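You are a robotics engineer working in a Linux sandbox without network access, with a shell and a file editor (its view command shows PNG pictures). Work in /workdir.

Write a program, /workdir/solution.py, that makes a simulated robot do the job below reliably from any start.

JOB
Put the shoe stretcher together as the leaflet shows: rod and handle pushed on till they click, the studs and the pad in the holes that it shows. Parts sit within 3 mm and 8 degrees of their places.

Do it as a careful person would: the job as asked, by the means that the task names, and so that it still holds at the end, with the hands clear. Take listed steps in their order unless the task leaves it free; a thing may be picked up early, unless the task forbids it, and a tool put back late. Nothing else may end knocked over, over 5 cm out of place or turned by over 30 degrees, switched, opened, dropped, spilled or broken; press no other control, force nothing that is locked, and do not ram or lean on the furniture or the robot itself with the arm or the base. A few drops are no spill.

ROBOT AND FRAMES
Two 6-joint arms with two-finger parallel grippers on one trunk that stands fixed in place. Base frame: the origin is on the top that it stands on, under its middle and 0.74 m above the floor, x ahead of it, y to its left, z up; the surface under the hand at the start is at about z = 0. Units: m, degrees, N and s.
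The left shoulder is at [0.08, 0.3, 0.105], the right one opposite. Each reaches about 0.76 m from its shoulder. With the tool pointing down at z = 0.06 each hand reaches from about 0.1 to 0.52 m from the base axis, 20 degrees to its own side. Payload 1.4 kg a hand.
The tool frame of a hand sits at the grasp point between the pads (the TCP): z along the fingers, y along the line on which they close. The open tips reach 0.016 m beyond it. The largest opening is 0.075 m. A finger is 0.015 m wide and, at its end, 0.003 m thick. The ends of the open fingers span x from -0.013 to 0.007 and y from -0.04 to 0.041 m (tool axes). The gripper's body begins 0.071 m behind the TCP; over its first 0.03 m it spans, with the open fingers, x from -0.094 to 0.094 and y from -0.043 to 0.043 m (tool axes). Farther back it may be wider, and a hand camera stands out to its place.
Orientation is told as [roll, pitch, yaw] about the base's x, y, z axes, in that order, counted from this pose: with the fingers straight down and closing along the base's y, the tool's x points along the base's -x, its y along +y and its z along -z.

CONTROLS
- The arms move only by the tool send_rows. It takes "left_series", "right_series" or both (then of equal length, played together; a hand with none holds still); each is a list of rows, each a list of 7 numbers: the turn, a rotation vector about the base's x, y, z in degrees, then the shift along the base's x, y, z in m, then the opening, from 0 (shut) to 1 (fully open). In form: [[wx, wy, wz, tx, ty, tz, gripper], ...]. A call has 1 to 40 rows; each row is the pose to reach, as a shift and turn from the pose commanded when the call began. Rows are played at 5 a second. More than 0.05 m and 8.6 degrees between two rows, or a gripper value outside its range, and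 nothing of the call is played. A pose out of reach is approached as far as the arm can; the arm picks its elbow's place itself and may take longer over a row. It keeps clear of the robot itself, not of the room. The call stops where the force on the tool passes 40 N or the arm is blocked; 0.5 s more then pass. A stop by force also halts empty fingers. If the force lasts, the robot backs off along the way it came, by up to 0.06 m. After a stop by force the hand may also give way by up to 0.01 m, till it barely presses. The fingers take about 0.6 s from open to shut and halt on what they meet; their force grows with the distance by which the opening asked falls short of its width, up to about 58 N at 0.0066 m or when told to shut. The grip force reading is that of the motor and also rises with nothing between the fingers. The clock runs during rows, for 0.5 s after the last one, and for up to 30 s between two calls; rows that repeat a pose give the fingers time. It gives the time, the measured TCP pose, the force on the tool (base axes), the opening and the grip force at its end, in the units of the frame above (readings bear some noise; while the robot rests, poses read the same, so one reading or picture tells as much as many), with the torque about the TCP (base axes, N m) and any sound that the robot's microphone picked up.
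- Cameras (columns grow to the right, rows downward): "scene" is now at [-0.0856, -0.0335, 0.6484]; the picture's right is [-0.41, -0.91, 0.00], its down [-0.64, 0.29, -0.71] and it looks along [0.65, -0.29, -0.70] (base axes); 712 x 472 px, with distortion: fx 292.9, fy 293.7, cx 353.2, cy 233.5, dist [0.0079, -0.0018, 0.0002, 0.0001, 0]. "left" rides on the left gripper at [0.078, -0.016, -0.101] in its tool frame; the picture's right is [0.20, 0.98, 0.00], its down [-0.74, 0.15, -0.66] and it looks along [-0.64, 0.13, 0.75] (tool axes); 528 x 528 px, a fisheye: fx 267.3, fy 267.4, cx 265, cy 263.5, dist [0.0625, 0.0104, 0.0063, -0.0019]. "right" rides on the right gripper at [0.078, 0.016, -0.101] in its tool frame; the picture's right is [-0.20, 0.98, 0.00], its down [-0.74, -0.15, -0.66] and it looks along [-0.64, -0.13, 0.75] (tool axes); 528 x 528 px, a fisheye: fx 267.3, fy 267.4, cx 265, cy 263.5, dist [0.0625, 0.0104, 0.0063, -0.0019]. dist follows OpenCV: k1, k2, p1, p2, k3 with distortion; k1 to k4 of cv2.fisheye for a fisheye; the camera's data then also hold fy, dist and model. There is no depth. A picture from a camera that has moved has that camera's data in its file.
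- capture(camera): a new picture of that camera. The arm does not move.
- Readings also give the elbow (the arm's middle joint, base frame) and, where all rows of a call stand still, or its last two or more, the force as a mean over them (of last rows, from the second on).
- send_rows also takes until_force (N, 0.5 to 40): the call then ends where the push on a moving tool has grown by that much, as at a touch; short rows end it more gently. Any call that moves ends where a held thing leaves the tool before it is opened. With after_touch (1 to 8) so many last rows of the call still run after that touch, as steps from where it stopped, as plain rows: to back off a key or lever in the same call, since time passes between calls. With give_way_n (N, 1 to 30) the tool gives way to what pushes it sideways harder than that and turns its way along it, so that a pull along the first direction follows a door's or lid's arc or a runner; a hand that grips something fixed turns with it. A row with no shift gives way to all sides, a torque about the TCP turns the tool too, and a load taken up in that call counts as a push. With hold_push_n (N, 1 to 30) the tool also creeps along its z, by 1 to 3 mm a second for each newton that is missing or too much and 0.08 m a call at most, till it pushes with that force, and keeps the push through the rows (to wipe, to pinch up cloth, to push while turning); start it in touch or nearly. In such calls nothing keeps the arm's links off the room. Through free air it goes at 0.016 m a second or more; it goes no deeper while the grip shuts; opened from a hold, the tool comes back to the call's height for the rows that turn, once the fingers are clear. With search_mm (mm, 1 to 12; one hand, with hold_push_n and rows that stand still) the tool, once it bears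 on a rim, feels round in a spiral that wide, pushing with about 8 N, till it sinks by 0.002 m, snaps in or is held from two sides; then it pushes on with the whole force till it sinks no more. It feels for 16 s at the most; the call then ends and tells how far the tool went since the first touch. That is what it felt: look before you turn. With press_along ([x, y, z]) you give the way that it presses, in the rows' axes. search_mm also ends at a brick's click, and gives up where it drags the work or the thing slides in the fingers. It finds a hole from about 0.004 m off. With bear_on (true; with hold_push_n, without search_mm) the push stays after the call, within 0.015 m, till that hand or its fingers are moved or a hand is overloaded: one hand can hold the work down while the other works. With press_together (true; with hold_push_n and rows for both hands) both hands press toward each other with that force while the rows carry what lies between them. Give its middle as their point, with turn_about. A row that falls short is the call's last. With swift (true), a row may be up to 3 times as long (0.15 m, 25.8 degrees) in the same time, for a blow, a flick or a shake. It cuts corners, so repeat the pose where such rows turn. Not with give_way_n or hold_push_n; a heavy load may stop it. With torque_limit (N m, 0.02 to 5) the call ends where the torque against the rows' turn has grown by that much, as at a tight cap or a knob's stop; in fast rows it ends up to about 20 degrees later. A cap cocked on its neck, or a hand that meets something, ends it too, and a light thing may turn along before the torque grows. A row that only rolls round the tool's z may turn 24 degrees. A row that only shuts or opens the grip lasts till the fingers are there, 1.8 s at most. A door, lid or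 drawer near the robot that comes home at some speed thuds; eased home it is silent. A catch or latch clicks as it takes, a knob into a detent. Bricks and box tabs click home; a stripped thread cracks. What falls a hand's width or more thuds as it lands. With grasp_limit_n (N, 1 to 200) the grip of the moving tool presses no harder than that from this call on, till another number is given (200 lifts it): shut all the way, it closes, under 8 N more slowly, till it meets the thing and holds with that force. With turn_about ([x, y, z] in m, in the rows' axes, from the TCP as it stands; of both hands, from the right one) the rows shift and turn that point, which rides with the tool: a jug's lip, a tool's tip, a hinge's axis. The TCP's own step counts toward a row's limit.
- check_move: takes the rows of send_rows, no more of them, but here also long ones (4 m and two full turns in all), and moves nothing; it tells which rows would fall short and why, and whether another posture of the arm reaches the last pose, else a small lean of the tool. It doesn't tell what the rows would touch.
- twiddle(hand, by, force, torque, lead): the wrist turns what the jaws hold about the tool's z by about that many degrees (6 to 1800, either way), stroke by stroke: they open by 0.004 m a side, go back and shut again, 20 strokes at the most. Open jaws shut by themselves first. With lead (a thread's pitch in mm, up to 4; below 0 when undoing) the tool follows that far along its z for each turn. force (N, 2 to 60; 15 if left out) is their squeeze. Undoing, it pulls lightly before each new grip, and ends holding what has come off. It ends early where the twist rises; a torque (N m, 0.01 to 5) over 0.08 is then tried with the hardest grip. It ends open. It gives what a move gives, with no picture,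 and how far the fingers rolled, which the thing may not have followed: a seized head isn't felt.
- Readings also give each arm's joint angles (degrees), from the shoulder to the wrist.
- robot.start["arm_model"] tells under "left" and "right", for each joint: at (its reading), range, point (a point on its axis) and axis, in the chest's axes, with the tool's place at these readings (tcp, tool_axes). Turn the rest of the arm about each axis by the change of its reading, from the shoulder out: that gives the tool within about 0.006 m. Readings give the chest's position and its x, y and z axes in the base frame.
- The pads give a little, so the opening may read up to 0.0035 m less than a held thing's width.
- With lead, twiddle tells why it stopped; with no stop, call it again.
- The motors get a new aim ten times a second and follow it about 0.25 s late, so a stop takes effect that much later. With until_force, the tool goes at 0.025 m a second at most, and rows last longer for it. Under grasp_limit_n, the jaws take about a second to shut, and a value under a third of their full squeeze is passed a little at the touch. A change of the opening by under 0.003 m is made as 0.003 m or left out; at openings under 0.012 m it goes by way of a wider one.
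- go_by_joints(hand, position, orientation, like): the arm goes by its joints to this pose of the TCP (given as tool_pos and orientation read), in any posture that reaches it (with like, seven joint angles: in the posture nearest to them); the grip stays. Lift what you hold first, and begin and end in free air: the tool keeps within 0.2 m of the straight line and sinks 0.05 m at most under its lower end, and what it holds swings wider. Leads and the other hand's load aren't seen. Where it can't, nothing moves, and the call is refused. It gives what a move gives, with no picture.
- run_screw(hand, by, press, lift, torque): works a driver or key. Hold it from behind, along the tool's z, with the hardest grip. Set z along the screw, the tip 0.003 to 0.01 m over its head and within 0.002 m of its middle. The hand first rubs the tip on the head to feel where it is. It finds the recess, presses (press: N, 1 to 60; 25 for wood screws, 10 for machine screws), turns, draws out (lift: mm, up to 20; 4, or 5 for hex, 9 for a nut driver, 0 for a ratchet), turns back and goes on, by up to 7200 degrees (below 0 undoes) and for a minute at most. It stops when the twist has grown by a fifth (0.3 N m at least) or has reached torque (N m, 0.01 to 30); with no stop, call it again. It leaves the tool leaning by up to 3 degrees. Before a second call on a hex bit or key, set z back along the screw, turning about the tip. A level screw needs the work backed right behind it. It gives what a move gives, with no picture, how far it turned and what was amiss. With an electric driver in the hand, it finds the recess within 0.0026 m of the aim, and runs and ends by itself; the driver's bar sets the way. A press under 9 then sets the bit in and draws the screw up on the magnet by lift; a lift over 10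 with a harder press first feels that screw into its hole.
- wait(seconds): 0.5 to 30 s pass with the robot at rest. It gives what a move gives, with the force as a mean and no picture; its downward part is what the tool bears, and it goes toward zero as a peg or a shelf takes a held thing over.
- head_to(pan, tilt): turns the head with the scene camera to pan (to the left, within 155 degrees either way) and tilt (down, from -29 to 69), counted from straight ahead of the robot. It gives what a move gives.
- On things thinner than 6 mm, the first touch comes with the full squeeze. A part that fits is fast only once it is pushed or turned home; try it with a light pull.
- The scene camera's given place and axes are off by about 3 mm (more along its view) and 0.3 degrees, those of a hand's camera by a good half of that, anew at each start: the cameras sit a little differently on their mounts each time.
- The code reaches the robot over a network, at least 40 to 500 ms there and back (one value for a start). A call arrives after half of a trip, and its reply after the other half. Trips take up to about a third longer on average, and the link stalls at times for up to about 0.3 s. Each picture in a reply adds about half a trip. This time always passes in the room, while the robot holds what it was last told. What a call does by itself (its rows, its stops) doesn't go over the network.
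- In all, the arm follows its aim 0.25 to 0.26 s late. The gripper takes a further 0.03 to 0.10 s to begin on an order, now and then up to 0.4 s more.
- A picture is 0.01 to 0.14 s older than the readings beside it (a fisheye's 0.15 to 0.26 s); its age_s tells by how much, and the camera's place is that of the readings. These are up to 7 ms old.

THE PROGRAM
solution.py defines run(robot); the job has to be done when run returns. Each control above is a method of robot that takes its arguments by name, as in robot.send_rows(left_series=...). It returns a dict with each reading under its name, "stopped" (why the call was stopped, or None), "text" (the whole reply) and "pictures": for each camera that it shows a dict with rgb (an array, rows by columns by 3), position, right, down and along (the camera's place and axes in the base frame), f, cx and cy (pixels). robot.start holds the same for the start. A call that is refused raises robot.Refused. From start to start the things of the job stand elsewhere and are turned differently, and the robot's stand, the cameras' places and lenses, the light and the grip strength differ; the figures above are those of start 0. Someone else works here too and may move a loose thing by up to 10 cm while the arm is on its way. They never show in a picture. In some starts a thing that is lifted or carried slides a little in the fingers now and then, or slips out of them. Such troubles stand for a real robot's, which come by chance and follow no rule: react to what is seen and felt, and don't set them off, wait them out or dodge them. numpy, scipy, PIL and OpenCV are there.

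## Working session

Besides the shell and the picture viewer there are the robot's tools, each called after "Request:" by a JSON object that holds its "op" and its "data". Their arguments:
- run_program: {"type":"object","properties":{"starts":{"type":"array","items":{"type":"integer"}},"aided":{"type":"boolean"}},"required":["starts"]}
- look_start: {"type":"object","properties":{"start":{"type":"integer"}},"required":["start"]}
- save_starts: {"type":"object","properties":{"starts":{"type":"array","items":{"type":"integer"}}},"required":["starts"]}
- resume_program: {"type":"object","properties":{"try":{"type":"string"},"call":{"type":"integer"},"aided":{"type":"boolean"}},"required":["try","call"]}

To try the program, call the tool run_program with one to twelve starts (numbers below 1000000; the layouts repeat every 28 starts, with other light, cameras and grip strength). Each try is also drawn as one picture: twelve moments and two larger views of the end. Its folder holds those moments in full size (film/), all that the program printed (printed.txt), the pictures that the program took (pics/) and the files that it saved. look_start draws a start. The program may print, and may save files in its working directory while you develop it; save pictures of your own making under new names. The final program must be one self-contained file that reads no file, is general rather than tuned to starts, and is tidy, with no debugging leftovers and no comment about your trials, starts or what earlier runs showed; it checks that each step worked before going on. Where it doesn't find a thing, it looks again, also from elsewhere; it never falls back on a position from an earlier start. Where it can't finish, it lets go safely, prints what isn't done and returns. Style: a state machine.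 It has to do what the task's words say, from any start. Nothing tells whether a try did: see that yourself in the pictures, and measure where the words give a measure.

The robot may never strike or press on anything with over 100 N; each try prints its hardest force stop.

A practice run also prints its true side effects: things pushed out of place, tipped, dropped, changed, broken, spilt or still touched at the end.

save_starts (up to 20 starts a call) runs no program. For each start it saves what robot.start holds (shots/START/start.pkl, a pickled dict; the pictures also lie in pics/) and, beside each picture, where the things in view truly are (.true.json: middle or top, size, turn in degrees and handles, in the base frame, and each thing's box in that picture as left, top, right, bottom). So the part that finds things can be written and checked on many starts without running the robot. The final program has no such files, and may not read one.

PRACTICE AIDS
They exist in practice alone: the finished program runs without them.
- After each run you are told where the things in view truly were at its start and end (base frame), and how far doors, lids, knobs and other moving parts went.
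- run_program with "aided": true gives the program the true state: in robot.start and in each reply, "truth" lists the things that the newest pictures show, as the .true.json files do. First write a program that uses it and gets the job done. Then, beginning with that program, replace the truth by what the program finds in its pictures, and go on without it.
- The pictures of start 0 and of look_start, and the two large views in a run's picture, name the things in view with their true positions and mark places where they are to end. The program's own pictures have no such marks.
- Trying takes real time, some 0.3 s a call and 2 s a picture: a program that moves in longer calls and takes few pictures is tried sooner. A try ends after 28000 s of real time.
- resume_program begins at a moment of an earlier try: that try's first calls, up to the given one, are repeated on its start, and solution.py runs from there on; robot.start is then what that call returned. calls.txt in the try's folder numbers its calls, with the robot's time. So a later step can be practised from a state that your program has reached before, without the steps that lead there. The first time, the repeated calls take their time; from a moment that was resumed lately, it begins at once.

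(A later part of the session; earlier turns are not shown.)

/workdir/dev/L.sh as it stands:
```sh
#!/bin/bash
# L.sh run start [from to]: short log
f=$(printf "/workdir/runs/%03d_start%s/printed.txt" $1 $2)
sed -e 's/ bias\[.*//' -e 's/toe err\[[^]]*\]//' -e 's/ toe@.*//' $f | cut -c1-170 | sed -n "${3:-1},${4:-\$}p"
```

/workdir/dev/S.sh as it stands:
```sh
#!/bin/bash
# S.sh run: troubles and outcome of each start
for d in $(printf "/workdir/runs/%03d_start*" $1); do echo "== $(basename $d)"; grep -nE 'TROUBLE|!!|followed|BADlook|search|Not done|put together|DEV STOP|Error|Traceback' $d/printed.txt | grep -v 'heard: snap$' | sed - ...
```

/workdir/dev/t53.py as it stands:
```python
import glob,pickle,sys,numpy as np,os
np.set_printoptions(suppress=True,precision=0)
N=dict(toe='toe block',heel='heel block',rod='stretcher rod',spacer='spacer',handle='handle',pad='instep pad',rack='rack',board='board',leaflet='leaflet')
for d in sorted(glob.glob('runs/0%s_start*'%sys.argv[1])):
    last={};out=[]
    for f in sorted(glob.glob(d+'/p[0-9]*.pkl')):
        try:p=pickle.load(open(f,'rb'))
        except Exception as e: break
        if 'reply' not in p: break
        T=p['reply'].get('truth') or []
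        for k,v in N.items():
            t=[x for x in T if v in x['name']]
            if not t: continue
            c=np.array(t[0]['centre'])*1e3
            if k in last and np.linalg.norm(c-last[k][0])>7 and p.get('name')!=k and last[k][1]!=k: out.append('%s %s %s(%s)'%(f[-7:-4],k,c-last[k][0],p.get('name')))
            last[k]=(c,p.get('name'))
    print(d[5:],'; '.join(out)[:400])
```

```bash
cd /workdir; dev/L.sh 35 31857 1 50 | cut -c1-200; python3 dev/t53.py 35
```

```text
SURVEY None [call 0, 0 s, clock 0]
  BADlook 1 [2] s LOST['heel']
   leaflet off [ 33.2 467.7] -180
  BADlook 2 [4] r LOST['heel']
   leaflet off [105.2 467.7] -180
  BADlook 3 [9] l LOST['heel']
   leaflet off [228.1 242.6] -173
  BADlook 4 [12] s LOST['heel']
CHOOSE rod [call 12, 82 s, clock 57]
FIND rod [call 12, 82 s, clock 57]
  BADlook 5 [13] s LOST['heel'] | rod err[-31.7 -330.1 -0.3] 
  BADlook 6 [17] r LOST['heel'] | rod err[-31.7 -330.1 -0.3] 
  search heel False 7 [17] r LOST['heel'] | rod err[-31.7 -330.1 -0.3] 
  look 8 [19] r rack 0.64/56 toe 0.00/12 spacer 0.00/11 handle 0.00/43 LOST['handle', 'heel'] | rod err[-30.2 -326.8 -0.3] 
  search heel False 9 [19] r rack 0.64/56 toe 0.00/12 spacer 0.00/11 handle 0.00/43 LOST['handle', 'heel'] | rod err[-30.2 -326.8 -0.3] 
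  BADlook 10 [21] r LOST['handle', 'heel'] | rod err[-30.2 -326.8 -0.3] 
  search heel False 11 [21] r LOST['handle', 'heel'] | rod err[-30.2 -326.8 -0.3] 
  look 12 [23] r board 0.73/63 rack 0.52/117 toe 0.00/94 rod 0.00/66 spacer 0.00/53 LOST['handle', 'heel', 'rod', 'spacer', 'toe'] | rod err[-28.7 -326. -0.3] 
  search heel False 13 [23] r board 0.73/63 rack 0.52/117 toe 0.00/94 rod 0.00/66 spacer 0.00/53 LOST['handle', 'heel', 'rod', 'spacer', 'toe'] | rod err[-28.7 -326. -0.3
  BADlook 14 [25] r LOST['handle', 'heel', 'rod', 'spacer', 'toe'] | rod err[-28.7 -326. -0.3] 
  search heel False 15 [25] r LOST['handle', 'heel', 'rod', 'spacer', 'toe'] | rod err[-28.7 -326. -0.3] 
  BADlook 16 [27] r LOST['handle', 'heel', 'rod', 'spacer', 'toe'] | rod err[-28.7 -326. -0.3] 
  search heel False 17 [27] r LOST['handle', 'heel', 'rod', 'spacer', 'toe'] | rod err[-28.7 -326. -0.3] 
  BADlook 18 [29] r LOST['handle', 'heel', 'rod', 'spacer', 'toe'] | rod err[-28.7 -326. -0.3] 
  search heel False 19 [29] r LOST['handle', 'heel', 'rod', 'spacer', 'toe'] | rod err[-28.7 -326. -0.3] 
  BADlook 20 [32] l LOST['handle', 'heel', 'rod', 'spacer', 'toe'] | rod err[-28.7 -326. -0.3] 
  search heel False 21 [32] l LOST['handle', 'heel', 'rod', 'spacer', 'toe'] | rod err[-28.7 -326. -0.3] 
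  BADlook 22 [34] r LOST['handle', 'heel', 'rod', 'spacer', 'toe'] | rod err[-28.7 -326. -0.3] 
  search heel False 23 [34] r LOST['handle', 'heel', 'rod', 'spacer', 'toe'] | rod err[-28.7 -326. -0.3] 
  look 24 [36] r board 0.69/144 toe 0.00/68 rod 0.00/20 spacer 0.00/36 handle 0.00/10 stud1 0.00/12 stud2 0.00/11 LOST['handle', 'heel', 'rod', 'spacer', 'toe'] | rod err
  search heel False 25 [36] r board 0.69/144 toe 0.00/68 rod 0.00/20 spacer 0.00/36 handle 0.00/10 stud1 0.00/12 stud2 0.00/11 LOST['handle', 'heel', 'rod', 'spacer', 'to
  look 26 [39] l board 0.63/131 rack 0.68/36 toe 0.00/39 rod 0.00/33 spacer 0.00/30 handle 0.00/63 pad 0.00/11 LOST['handle', 'heel', 'rod', 'spacer', 'toe'] | rod err[-2
  search heel False 27 [39] l board 0.63/131 rack 0.68/36 toe 0.00/39 rod 0.00/33 spacer 0.00/30 handle 0.00/63 pad 0.00/11 LOST['handle', 'heel', 'rod', 'spacer', 'toe']
  TROUBLE the heel is nowhere to be seen
RECOVER rod [call 44, 434 s, clock 265]
CHOOSE rod [call 45, 435 s, clock 267]
FIND rod [call 45, 435 s, clock 267]
  BADlook 28 [46] s LOST['handle', 'heel', 'rod', 'spacer', 'toe'] | rod err[-27.8 -323.5 -0.3] 
  BADlook 29 [49] r LOST['handle', 'heel', 'rod', 'spacer', 'toe'] | rod err[-27.8 -323.5 -0.3] 
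  search toe True err[1.3 2.1 0. ] 30 [49] r LOST['handle', 'heel', 'rod', 'spacer'] | rod err[28.1 323.4 -0.3] 
CHOOSE rod [call 49, 464 s, clock 282]
FIND rod [call 49, 464 s, clock 282]
  BADlook 31 [50] s LOST['handle', 'heel', 'rod', 'spacer'] | rod err[28.1 323.4 -0.3] 
  look 32 [52] r rack 0.45/33 LOST['handle', 'heel', 'rod', 'spacer'] | rod err[27.3 322.7 -0.3] 
  search heel False 33 [52] r rack 0.45/33 LOST['handle', 'heel', 'rod', 'spacer'] | rod err[27.3 322.7 -0.3] 
  BADlook 34 [54] r LOST['handle', 'heel', 'rod', 'spacer'] | rod err[27.3 322.7 -0.3] 
  search heel False 35 [54] r LOST['handle', 'heel', 'rod', 'spacer'] | rod err[27.3 322.7 -0.3] 
  look 36 [56] r board 0.74/121 spacer 0.00/28 handle 0.00/51 pad 0.00/13 LOST['handle', 'heel', 'rod', 'spacer'] | rod err[27.2 322. -0.3] 
  search heel False 37 [56] r board 0.74/121 spacer 0.00/28 handle 0.00/51 pad 0.00/13 LOST['handle', 'heel', 'rod', 'spacer'] | rod err[27.2 322. -0.3] 
  look 38 [58] r board 0.75/114 rod 0.00/51 handle 0.00/41 pad 0.00/12 LOST['handle', 'heel', 'rod', 'spacer'] | rod err[27.5 321.8 -0.3] 
035_start28009 
035_start31857 003 leaflet [ -63. -230.  -63.](None); 006 leaflet [ 6. 13. -2.](rod); 016 leaflet [ 81. -59.  -7.](rod); 018 heel [  1. -10.   0.](rod); 018 leaflet [  95. -117.    5.](rod); 065 leaflet [-12.  51.  -5.](rod); 096 leaflet [17.  9. -2.](rod); 103 heel [ 21. -48.  -4.](rod); 124 leaflet [38. 56. -5.](rod); 142 leaflet [ 7.  1. -1.](rod); 165 leaflet [14. -8. -1.](rod); 167 heel [  5. -12.  -5.](rod
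035_start35675 
035_start39515 012 toe [-95.   9.   0.](rod); 012 heel [-95.  13.   0.](rod); 012 spacer [-94.  12.   0.](rod); 012 handle [-94.  13.   0.](rod); 012 pad [-94.   9.   0.](rod); 012 rack [-94.  11.   0.](rod); 012 board [-95.  10.   0.](rod); 209 heel [ 94. -15.   0.](toe); 209 spacer [ 94. -14.   0.](toe); 209 handle [ 94. -14.   0.](toe); 209 pad [ 94. -15.   0.](toe); 209 rack [ 94. -14.   0.](toe); 209 board 
035_start43348 012 toe [-102.   -1.    0.](rod); 012 heel [-103.    4.    0.](rod); 012 spacer [-100.    2.    0.](rod); 012 handle [-101.    4.    0.](rod); 012 pad [-101.   -2.    0.](rod); 012 rack [-101.    1.    0.](rod); 012 board [-102.    1.    0.](rod); 073 toe [-8.  0.  0.](rod); 147 pad [-30.   2.   0.](handle); 147 rack [-30.   1.   0.](handle); 177 toe [7. 1. 0.](handle); 177 rod [7. 1. 0.](handle);
035_start47207 086 pad [-29.   1.   0.](handle); 086 rack [-29.   1.   0.](handle)
035_start51042 
035_start54869 023 toe [-2.  7.  1.](rod)
```

View /workdir/runs/035_start31857/film.png

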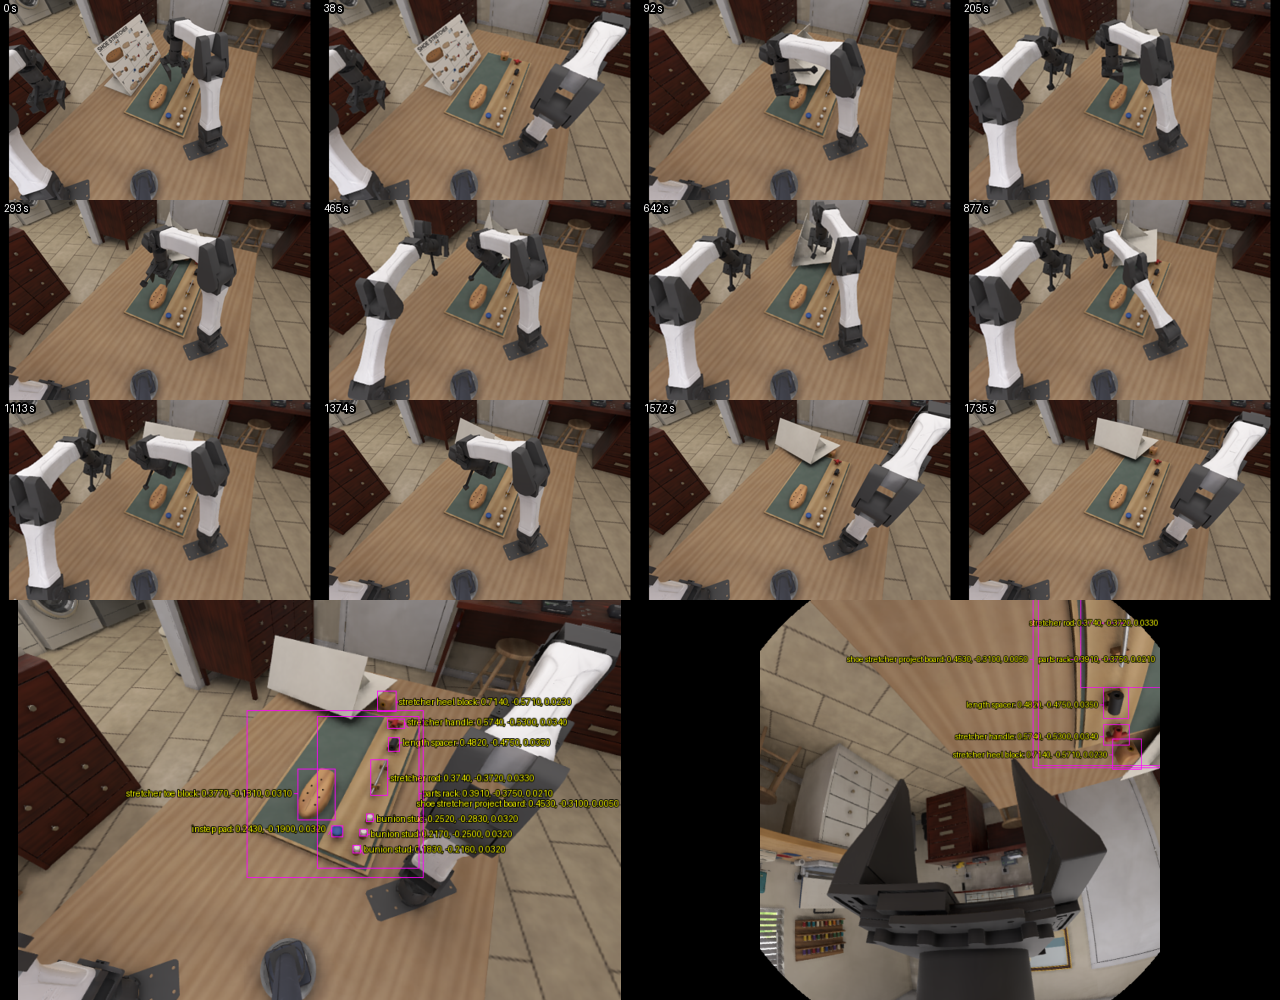

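```bash
cd /workdir && cat src/c2_search.py && sed -n 1,260p src/f_job.py
```

```text
# ---------------------------------------------------------------- searching a picture

def grid(centre, radius, step):
    """Level places within a radius of a centre."""
    line = np.arange(-math.floor(radius / step), math.floor(radius / step) + 1) * step
    offsets = box(line, line, (0,))
    return centre + offsets[np.linalg.norm(offsets, axis=1) <= radius]


def open_view(world, picture, names):
    """1 where the picture may show the named things, 0 where the robot or another known thing is."""
    result = np.ones(picture.raw.shape[:2], np.uint8)
    to_camera = inverse(world.camera_pose(picture))
    for owner, solid, pose in world.placed_solids(picture.camera):
        if owner not in (*names, "board", "rack") and solid.opaque:
            points = carry(to_camera @ pose, solid.outline(inverse(to_camera @ pose)[:3, 3], 0.01)[0])
            points = points[points[:, 2] > 0.2 * np.linalg.norm(points, axis=1)]
            if len(points) > 2:
                cv2.fillConvexPoly(result, cv2.convexHull(np.round(picture.pixels(points)).astype(np.int32)), 0)
    pixels = np.stack(np.meshgrid(*map(np.arange, picture.size)), -1)
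    return (result * picture.shows(pixels, border=0)).astype(np.float32)


def score_poses(world, picture, free, name, attitudes, places, blur):
    """Tries a thing in each attitude (rows) at each place (columns).

    The score is the length of outline, in pixels, that has the thing's colour inside and not outside.
    `blur` (m) is how far from the outline the colours are looked at.
    """
    camera = world.camera_pose(picture)
    to_camera, middle = inverse(camera), places.mean(0)
    colours = {solid.colour for solid in SHAPES[name]} - {None, "hole"}
    masks = {colour: (picture.mask(colour) - 0.5) * free for colour in colours}
    result = np.zeros((len(attitudes), len(places)))
    for attitude, scores in zip(attitudes, result):
        own = [(name, *entry) for entry in part_solids(name, shift(middle) @ attitude)]
        for _, solid, pose in own:
            if solid.colour in masks and solid.samples:
                spacing = max(solid.radius / 6, 1.5 * MM) / np.linalg.norm(middle - camera[:3, 3])
                points, normals = solid.outline(carry(inverse(pose), camera[:3, 3]), spacing)
                points, normals = carry(pose, points), normals @ pose[:3, :3].T
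                shown = ~world.hidden(points, camera[:3, 3], own, name, solid)
                for side in (-1, 1) if shown.any() else ():
                    probes = (points + side * min(blur, solid.thickness / 2) * normals)[shown]
                    pixels = picture.pixels(carry(to_camera, probes + (places - middle)[:, None]))
                    values = sample(masks[solid.colour], pixels) * picture.shows(pixels, border=0)
                    scores -= side * spacing * picture.focal[0] * values.sum(1)
    return result


def find_board(world, picture):
    """The board's rough pose, from a view of the top from above: the greenest area is the mat."""
    step = 0.006
    xs, ys = np.arange(-0.2, 1.0, step), np.arange(-0.9, 0.9, step)
    places = box(xs, ys, (MAT_HEIGHT,)).reshape(len(xs), len(ys), 3)
    pixels = picture.pixels(carry(inverse(world.camera_pose(picture)), places))
    free = sample(open_view(world, picture, ()), pixels) > 0.9
    colours = sample(cv2.medianBlur(picture.raw, 5), pixels)
    green = np.log((colours[..., 1] + 4) / (colours[..., 0] + 4))
    greenest = free & (green >= np.percentile(green[free], 97.5))
    picture.balance(np.median(colours[greenest], axis=0))
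    mat = ((sample(picture.mask("mat"), pixels) - 0.5) * free).astype(np.float32)
    offsets = box(*[np.arange(-60, 61) * step] * 2, (0,)).reshape(121, 121, 3)
    best = (0, None)
    for yaw in np.arange(0, 360, 3) * DEG:
        u, v, _ = np.moveaxis(offsets @ turn(yaw * EZ)[:3, :3], -1, 0)
        template = 2.0 * ((abs(u) < 0.29) & (v > -0.03) & (v < 0.157)) - ((abs(u) < 0.32) & (abs(v) < 0.18))
        template -= 2.0 * (np.hypot((u + 0.144) / 0.076, (v - 0.04) / 0.039) < 1)
        scores = cv2.filter2D(mat, -1, template.astype(np.float32), borderType=cv2.BORDER_CONSTANT) * step ** 2
        if scores.max() > best[0]:
            best = (scores.max(), shift(places.reshape(-1, 3)[scores.argmax()]) @ turn(yaw * EZ))
    return best[1] if best[0] > 0.04 else None


def floor_under(world, point):
    """The point straight below on the rack, the mat or the table."""
    for name, solid in (("rack", SHAPES["rack"][0]), ("board", SHAPES["board"][1])):
        if (np.abs(carry(inverse(world.pose(name)), point)) <= solid.corners.max(0))[:2].all():
            return np.array([*point[:2], MAT_HEIGHT + RACK_HEIGHT * (name == "rack")])
    return point * [1, 1, 0]


def likely_places(world, picture, free, solid, count):
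    """(strength, place) of the patches on and round the board that look most like a solid's colour and size."""
    step, size = 0.003, np.ptp(solid.corners, axis=0).prod() ** (1 / 3)
    us, vs = np.arange(-0.45, 0.45, step), np.arange(-0.33, 0.3, step)
    places = carry(world.pose("board"), box(us, vs, (size / 2,))).reshape(len(us), len(vs), 3)
    pixels = picture.pixels(carry(inverse(world.camera_pose(picture)), places))
    seen = sample(free, pixels) * picture.shows(pixels)
    colour = sample(picture.mask(solid.colour), pixels) * seen

    def mean(spread):
        values, weights = (cv2.GaussianBlur(image, (0, 0), spread / step) for image in (colour, seen))
        return values / np.maximum(weights, 0.5)

    contrast = mean(size / 3) - mean(size)
    peaks = (contrast >= cv2.dilate(contrast, np.ones((int(2 * size / step),) * 2))) & (contrast > 0.08)
    order = np.argsort(-contrast[peaks])[:count]
    return [(strength, floor_under(world, place)) for strength, place in zip(contrast[peaks][order], places[peaks][order])]


# ---------------------------------------------------------------- the job

PARKED = {"left": np.array([60, -15, 95, 75, 0, 0]) * DEG, "right": np.array([-60, -15, 95, 75, 0, 0]) * DEG}
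LOOKOUTS = [(0.24, 0.06), (0.08, 0.06), (0.15, -0.1), (-0.1, -0.1), (-0.2, 0.08), (0.15, -0.22), (-0.1, -0.22)]
BEFORE_MOUTH, FORK_PLAY = 6 * MM, 6 * MM
# Where a mouth is felt for, beside where it is seen, and the ways of feeling: (depth, aside, aside).
TRIES = np.array([(0, 0), (0, 0), (0, 1.5), (0, -1.5), (1.5, 0), (-1.5, 0), (0, 3), (0, -3)]) * MM
STRAIGHT_ON = np.array([(-BEFORE_MOUTH, 0, 0), (12 * MM, 0, 0)])
ROUND_AND_ON = np.array([(3 + 4 * t, 4.5 * t * math.cos(15 * t), 4.5 * t * math.sin(15 * t)) for t in np.linspace(0, 1, 21)]
                        + [(8, 0, 0), (20, 0, 0)]) * MM
HOME, NEARLY_HOME = 2.5 * MM, 7 * MM  # the handle pushes the spacer and the heel block the rest of their way
DELIVERED = 0.85  # the share of a push that is left once arms and parts have given way
MOST_SETBACKS, MOST_STEPS = 10, 500
FAR, TOO_FAR = 0.63, 0.665  # from both arms' feet: a part that is hard to take, and one that can't be taken


class State(enum.Enum):
    """Each state is named after the method of Job that does its work and gives the next state."""

    SURVEY = "survey"
    CHOOSE = "choose"
    FIND = "find"
    PLAN = "plan"
    DRAW_BOARD = "draw_board"
    DRAW_RACK = "draw_rack"
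    MAKE_ROOM = "make_room"
    TAKE = "take"
    PUT_DOWN = "put_down"
    LINE_UP = "line_up"
    ENGAGE = "engage"
    SEAT = "seat"
    LET_GO = "let_go"
    CHECK = "check"
    RECOVER = "recover"
    INSPECT = "inspect"
    RETURN_BOARD = "return_board"
    FINISH = "finish"
    GIVE_UP = "give_up"
    DONE = "done"


class Job:
    """name: the part in work. leg: its present carry. holder: the hand that backs the toe block.

    home: the parts that are on. crowded: those that the arms have no room to work at together.
    drawn: how far the board has been drawn toward the robot.
    """

    def __init__(self, robot):
        self.rig = Rig(robot)
        self.world, self.eyes = self.rig.world, Eyes(self.rig)
        self.home, self.clicked, self.crowded = set(), set(), set()
        self.name = self.leg = self.holder = self.fork = self.problem = None
        self.misses, self.drawn = 0, 0.0
        self.setbacks, self.failed = collections.Counter(), collections.defaultdict(list)

    def run(self):
        state = State.SURVEY
        for count in itertools.count():
            if state is State.DONE:
                return
            state = self.step(State.GIVE_UP if count == MOST_STEPS else state)

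    def step(self, state):
        try:
            return getattr(self, state.value)()
        except (Trouble, ValueError) as trouble:
            self.problem = trouble
            self.setbacks[self.name] += 1
            return State.RECOVER if self.setbacks[self.name] < MOST_SETBACKS else State.GIVE_UP

    # -- what the states share

    def look(self, side, *needed, fresh=()):
        self.eyes.look(side, fresh)
        for name in needed:
            if name in self.eyes.lost:
                raise Trouble(f"the {name} is not where it was")

    def seat_pose(self, name):
        return self.world.pose("toe") @ PARTS[name].seat

    def off_seat(self, name):
        """Where a part's mouth is, as seen from its seat: x is how far it has yet to go."""
        return carry(inverse(self.seat_pose(name)), self.world.pose(name)[:3, 3])

    def is_engaged(self, name):
        off, askew = self.off_seat(name), angle_between(self.world.pose(name)[:3, 0], self.seat_pose(name)[:3, 0])
        return -0.01 < off[0] < PARTS[name].entry - 6 * MM and np.linalg.norm(off[1:]) < 8 * MM and askew < 20 * DEG

    def held(self):
        """The hand that has the part in work with its grip as it is now, or None."""
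        if self.leg is None or self.world.root(self.name) is None:
            return None
        side, grip = self.leg.side, self.leg.grip
        mounts = grip.mounts and self.name not in self.eyes.lost
        mounts &= not PARTS[self.name].on_rod or self.setbacks[self.name] % 4 != 3
        return side, Grip(0, self.world.relative(side, self.name), grip.point, grip.width, mounts, grip.excess)

    def distance(self, name):
        """How far a part is from the nearer arm's foot."""
        middle = carry(self.world.pose(name), SHAPES[name][0].centre)
        return min(np.linalg.norm((middle - SHOULDER[side])[:2]) for side in SIDES)

    def goal(self, distance, aside=(0, 0)):
        """The hand's pose that holds the part a distance before its seat."""
        pose = self.seat_pose(self.name) @ shift(distance, *aside) @ self.leg.goal
        return pose @ inverse(self.world.relative(self.name, self.leg.side))

    def approach(self, side, target, tool, tolerance):
        """Brings the open hand to the pose `tool` in a thing's frame, looking at the thing on the way."""
        rig, world = self.rig, self.world
        planned = world.pose(target) @ tool
        rig.travel(side, rig.joints_for(side, backed_off(planned, HOVER), backed_off(planned, 0.045)))
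        self.look(side, target)
        if not self.eyes.total(self.eyes.matches, target).confirms():
            self.eyes.lost.add(target)
        for distance in (0.035, 0.018, 0, 0, 0, 0, 0):
            goal = world.pose(target) @ tool
            if target in self.eyes.lost or np.linalg.norm(goal[:3, 3] - planned[:3, 3]) > 0.02:
                raise Trouble(f"the {target} is not where it was")
            if (np.abs(carry(inverse(goal), world.pose(side)[:3, 3])) < tolerance).all():
                return
            rig.settle(side, backed_off(goal, distance), 1.0 if distance else 0.7)
            self.look(side)
        if np.linalg.norm(carry(inverse(goal), world.pose(side)[:3, 3])) > 4 * MM:
            raise Trouble(f"the {side} hand doesn't get to the {target}")

    def view(self, point, shunned=()):
        """Looks at a point with the hand that can do so best; tells whether one can."""
        plans = [(*plan_view(self.world, side, point, shunned), side) for side in SIDES
                 if side != self.holder and not self.world.load(side)]
        cost, joints, side = min(plans, key=lambda plan: plan[0], default=(math.inf, None, None))
        if joints is not None:
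            self.rig.travel(side, joints)
            self.look(side)
        return joints is not None

    def withdraw(self, side, opening, distance=0.04):
        self.rig.set_opening(side, opening)
        self.rig.move(side, backed_off(self.world.pose(side), distance))

    def hold_toe(self, side, fork):
        """Stands a hand's fingers before the toe block's nose, unless they stand there already."""
        rig, world = self.rig, self.world
        if self.holder == side and np.linalg.norm(carry(inverse(self.fork), world.relative(side, "toe")[:3, 3])) < 0.02:
            return
        self.leave_toe()
        rig.set_opening(side, MAX_OPENING)
        self.approach(side, "toe", fork, 2.5 * MM)
        self.holder, self.fork = side, fork
        rig.set_opening(side, FORK_OPENING)
        self.nudge_toe(0)
        self.look(side, "toe")

    def nudge_toe(self, distance):
        """Brings the fork up to the nose and pushes the toe block on by a distance."""
        self.rig.glide(self.holder, self.world.pose("toe") @ shift(FORK_PLAY + distance, 0, 0) @ self.fork)
        self.world.bodies["toe"].local = self.world.bodies["toe"].local @ shift(distance, 0, 0)
        self.world.loosen("toe", 2 * SLID)

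    def leave_toe(self):
        side, self.holder = self.holder, None
        if side:
            self.rig.relax([side])
            self.rig.set_opening(side, MAX_OPENING)
            self.rig.move(side, raised(backed_off(self.world.pose(side), 0.05), 0.02))
            self.world.loosen("toe", SLID)

    def park(self, side):
        if side == self.holder:
            self.leave_toe()
        if np.abs(self.world.joints[side] - PARKED[side]).max() > 8 * DEG:
            self.rig.travel(side, PARKED[side])

    def has_room_to_take(self):
        """Whether the part can be taken while the other hand stands at the toe block."""
        world, side, other = self.world, self.leg.side, OTHER[self.leg.side]
        tool, fork = world.pose(self.name) @ self.leg.grip.tool, world.joints_for(other, world.pose("toe") @ self.leg.fork)
        return self.name not in self.crowded and all(
            arms_gap({side: world.joints_for(side, backed_off(tool, way)), other: fork}) > BERTH + 0.01 for way in (0, HOVER))

    def holder_lean(self, push):
        return {self.holder: holding_lean(self.world, self.holder, self.world.joints[self.holder], push)}

    def brace(self):
        """Has the fork press on the mat."""
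        if self.leg.fork is not None and not self.rig.lean[self.holder].any():
            self.rig.exert(self.holder_lean(0))

    def look_at_work(self, touching=False):
        """Looks at the held part before its seat; a touch moves things and bends the arm."""
        world, side = self.world, self.leg.side
        world.loosen("toe", spread([0, 0, 0.4], [1.5, 0.5, 0]) * (1 if touching else 0.4))
        if touching:
            world.loosen("board", spread([0, 0, 0.03], [0.2, 0.2, 0]))
            world.loosen(self.name, spread(0.3, 0.1))
            world.loosen_arm(side, 0.5)
        self.look(side, self.name, "toe", fresh=[self.name] * touching)

    def look_from_aside(self):
        """A hand's own camera hardly tells how far off its load is, but that of the holding hand does."""
        prior, lost = self.world.snapshot(), set(self.eyes.lost)
        self.world.loosen(self.name, SLIPPED)
        self.eyes.look(self.leg.side, fresh=[self.name])
        self.world.loosen_arm(self.holder, 0.5)
        self.eyes.look(self.holder)
        if not self.eyes.matches[self.name].confirms():
            self.world.restore(prior)
            self.eyes.lost = lost

    def has_slipped(self):
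        """Whether the hand is so far off its planned place on the part that it has to be planned anew."""
        tool, planned = self.world.relative(self.leg.side, self.name), self.leg.grip.tool
        corners = [(0, 0, 0), HAND_CAMERA[self.leg.side][:3, 3]]
        return (np.linalg.norm(carry(tool, corners) - carry(planned, corners), axis=1) > [4 * MM, 7 * MM]).any()

    def has_clicked(self):
        if self.rig.clicks:
            self.clicked.add(self.name)
        return PARTS[self.name].clicks and self.name in self.clicked

    def push(self, side, part):
        """Pushes the part home, ever harder until it clicks, with the other hand against the toe block."""
        rig, world = self.rig, self.world
        seat = self.seat_pose(self.name)
        lean = lean_for(world, side, world.joints[side], -seat[:3, 0], seat[:3, 3])
        with contextlib.suppress(Trouble):  # a stop only ends the push; what it did is seen afterwards
            for force in np.arange(6, part.push / DELIVERED, 2) if part.clicks else [part.push]:
                leans = {side: force * lean, **(self.holder_lean(force) if part.on_rod else {})}
                lags = {arm: rig.aim[arm] + rig.bias[arm] + leans[arm] - world.joints[arm] for arm in leans}
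                if self.has_clicked() or not all(bearable(world.joints[arm], lag) for arm, lag in lags.items()):
                    break
                rig.exert(leans)
        rig.relax()

    def back_out(self):
        """Draws the held part straight back if it is at or past its mouth."""
        side, off, entry = self.leg.side, self.off_seat(self.name), PARTS[self.name].entry
        if -0.01 < off[0] < entry + 0.01 and np.linalg.norm(off[1:]) < 0.015:
            way = self.seat_pose(self.name)[:3, 0] * (entry + 0.012 - off[0])
            self.rig.glide(side, shift(way) @ self.world.pose(side), step=4 * MM)

    def bring_near(self):
        """Has the held part a little way before the place where it goes on."""
        side, entry = self.leg.side, PARTS[self.name].entry
        self.back_out()
        if np.linalg.norm(self.off_seat(self.name) - (entry + 0.012) * EX) > 0.02:
            tools = [raised(self.goal(entry + way * MM), height * MM) for way, height in ((15, 15), (14, 10), (12, 6))]
            self.rig.travel(side, self.rig.joints_for(side, *tools))
            self.look(side, self.name, "toe")

    def lose(self, name):
        """Tells the model that a part has fallen somewhere."""
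        self.world.attach(name, "board")
        self.world.loosen(name, LYING)
        self.eyes.lost.add(name)
        self.eyes.tumbled.add(name)
```

```bash
cd /workdir && dev/S.sh 35 170 14 | grep -v 'held thing left'
```

```text
== 035_start28009
12:  search heel True err[5.2 1.9 -0.2] 7 [13] r | rod err[4.9 1.5 -0.4] 
22:   followed rod [ 0.  -0.  -0.2 -2.1 -0.6 -0. ]
47:   [57] send_rows !! stopped in row 1 (left hand): the arm was blocked (hand on something outside); the commanded pose is now the measured one
52:  TROUBLE the rod has not gone home
72:   [78] send_rows !! right hand out of reach, approached as far as the arm can: row 1 (row 1: the arm would meet the other arm; short by 0.005 m and 1.0 degrees)
78:  TROUBLE the rod has not gone home
100:   [101] send_rows !! right hand out of reach, approached as far as the arm can: row 1 (row 1: the arm would meet the other arm; short by 0.011 m and 2.0 degrees)
107:  TROUBLE the rod has not gone home
128:   [124] send_rows !! stopped in row 1 (left hand): the arm was blocked (hand on something outside); the commanded pose is now the measured one
133:  TROUBLE the rod has not gone home
258:   followed handle [-0.   0.  -2.1 13.1 -0.1  0. ]
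heel staged 2; FINISH toe [call 435, 1556 s, clock 937]
== 035_start31857
2:  BADlook 1 [2] s LOST['heel']
4:  BADlook 2 [4] r LOST['heel']
6:  BADlook 3 [9] l LOST['heel']
8:  BADlook 4 [12] s LOST['heel']
11:  BADlook 5 [13] s LOST['heel'] | rod err[-31.7 -330.1 -0.3] 
12:  BADlook 6 [17] r LOST['heel'] | rod err[-31.7 -330.1 -0.3] 
13:  search heel False 7 [17] r LOST['heel'] | rod err[-31.7 -330.1 -0.3] 
15:  search heel False 9 [19] r rack 0.64/56 toe 0.00/12 spacer 0.00/11 handle 0.00/43 LOST['handle', 'heel'] | rod err[-30.2 -326.8 -0.3] 
16:  BADlook 10 [21] r LOST['handle', 'heel'] | rod err[-30.2 -326.8 -0.3] 
17:  search heel False 11 [21] r LOST['handle', 'heel'] | rod err[-30.2 -326.8 -0.3] 
19:  search heel False 13 [23] r board 0.73/63 rack 0.52/117 toe 0.00/94 rod 0.00/66 spacer 0.00/53 LOST['handle', 'heel', 'rod', 'spacer', 'toe'] | rod err[-28.7 -326. -
20:  BADlook 14 [25] r LOST['handle', 'heel', 'rod', 'spacer', 'toe'] | rod err[-28.7 -326. -0.3] 
21:  search heel False 15 [25] r LOST['handle', 'heel', 'rod', 'spacer', 'toe'] | rod err[-28.7 -326. -0.3] 
22:  BADlook 16 [27] r LOST['handle', 'heel', 'rod', 'spacer', 'toe'] | rod err[-28.7 -326. -0.3] 
DEV STOP
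== 035_start35675
14:  search heel True err[4.1 -2.2 0.1] 7 [13] r | rod err[2.3 -1.4 -0.5] 
35:   followed rod [ 0.7  4.3  1.   0.5 -0.3  0.9]
64:  TROUBLE the toe is not where it was
75:  search toe True err[0.3 -0.8 0. ] 29 [75] r board 0.74/181 toe 0.46/118 rod 0.65/82 | spacer err[1. -1.5 -0.1] 
295:The shoe stretcher is put together.
FINISH toe [call 310, 1187 s, clock 736]
== 035_start39515
14:  search heel True err[4.6 -3.1 0.1] 7 [15] l spacer 0.59/17 | rod err[2.5 -1.1 -0.2] 
71:   [93] send_rows !! right hand out of reach, approached as far as the arm can: row 1 (row 1: the arm would meet the other arm; short by 0.005 m and 1.0 degrees)
78:  TROUBLE the rod has not gone home
100:   [117] send_rows !! right hand out of reach, approached as far as the arm can: row 1 (row 1: the arm would meet the other arm; short by 0.003 m and 1.0 degrees)
107:  TROUBLE the rod has not gone home
129:   [141] send_rows !! stopped in row 2 (left hand): the arm was blocked (hand on something outside); the commanded pose is now the measured one
134:  TROUBLE the rod has not gone home
157:   [165] send_rows !! right hand out of reach, approached as far as the arm can: row 1 (row 1: the arm would meet the other arm; short by 0.006 m and 1.0 degrees)
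164:  TROUBLE the rod has not gone home
184:   [187] send_rows !! right hand out of reach, approached as far as the arm can: row 1 (row 1: the arm would meet the other arm; short by 0.004 m and 1.0 degrees)
190:  TROUBLE the rod has not gone home
stud1 engages 2; heel staged 2; FINISH toe [call 620, 2612 s, clock 1574]
== 035_start43348
14:  search heel True err[1.7 -2.4 0.5] 7 [16] l | rod err[1.7 -2.6 -0.3] 
60:   followed rod [-3.1 -0.7  1.   0.8 -0.2  2.7]
76:   [105] send_rows !! right hand out of reach, approached as far as the arm can: row 1 (row 1: the arm would meet the other arm; short by 0.006 m and 1.0 degrees)
79:   followed rod [-0.2 -2.3  0.4 -0.   0.   4.1]
84:  TROUBLE the rod has not gone home
107:   [132] send_rows !! right hand out of reach, approached as far as the arm can: row 1 (row 1: the arm would meet the other arm; short by 0.005 m and 1.0 degrees)
114:  TROUBLE the rod has not gone home
134:   [155] send_rows !! stopped in row 2 (left hand): the arm was blocked (hand on something outside); the commanded pose is now the measured one
139:  TROUBLE the rod has not gone home
160:   [177] send_rows !! stopped in row 2 (left hand): the arm was blocked (hand on something outside); the commanded pose is now the measured one
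165:  TROUBLE the rod has not gone home
stud2 engages 3; stud3 engages 2; spacer staged 1; heel staged 1; handle staged 1; FINISH toe [call 730, 2662 s, clock 1720]
== 035_start47207
14:  search heel True err[-0.9 4.2 -0.1] 7 [17] l spacer 0.69/16 | rod err[-0.1 1.8 0. ] 
35:   followed rod [-3.3  0.7  0.9 -0.3 -0.3  0.6]
233:   followed toe [-0.  -0.   0.6  0.3 -1.4  0. ]
396:The shoe stretcher is put together.
stud2 engages 2; spacer staged 1; heel staged 1; handle staged 1; FINISH toe [call 482, 1711 s, clock 1179]
== 035_start51042
12:  search heel True err[2.5 8.6 -0.4] 7 [14] r | rod err[3. 6.7 -0.6] 
33:   followed rod [ 1.9 -0.6 -0.6  1.  -0.1  3.4]
48:   [61] send_rows !! right hand out of reach, approached as far as the arm can: row 1 (row 1: the arm would meet the other arm; short by 0.008 m and 2.0 degrees)
55:  TROUBLE the rod has not gone home
76:   [85] send_rows !! stopped in row 1 (left hand): the arm was blocked (hand on something outside); the commanded pose is now the measured one
81:  TROUBLE the rod has not gone home
104:   [109] send_rows !! stopped in row 1 (left hand): the arm was blocked (hand on something outside); the commanded pose is now the measured one
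109:  TROUBLE the rod has not gone home
129:   [130] send_rows !! left hand out of reach, approached as far as the arm can: row 1 (row 1: the arm would meet the other arm; short by 0.005 m and 1.0 degrees)
135:  TROUBLE the rod has not gone home
217:   followed heel [-0.1  0.1 -4.   2.2  0.8  0. ]
heel staged 1; FINISH toe [call 448, 1621 s, clock 926]
== 035_start54869
14:  search heel True err[0. -3.9 0.1] 7 [13] r board 0.63/107 | rod err[-0.2 -2.7 -0.4] 
134:  BADlook 57 [145] r | handle err[-0.9 -2.9 1.3] 
286:The shoe stretcher is put together.
stud2 engages 2; FINISH toe [call 304, 1159 s, clock 632]
```

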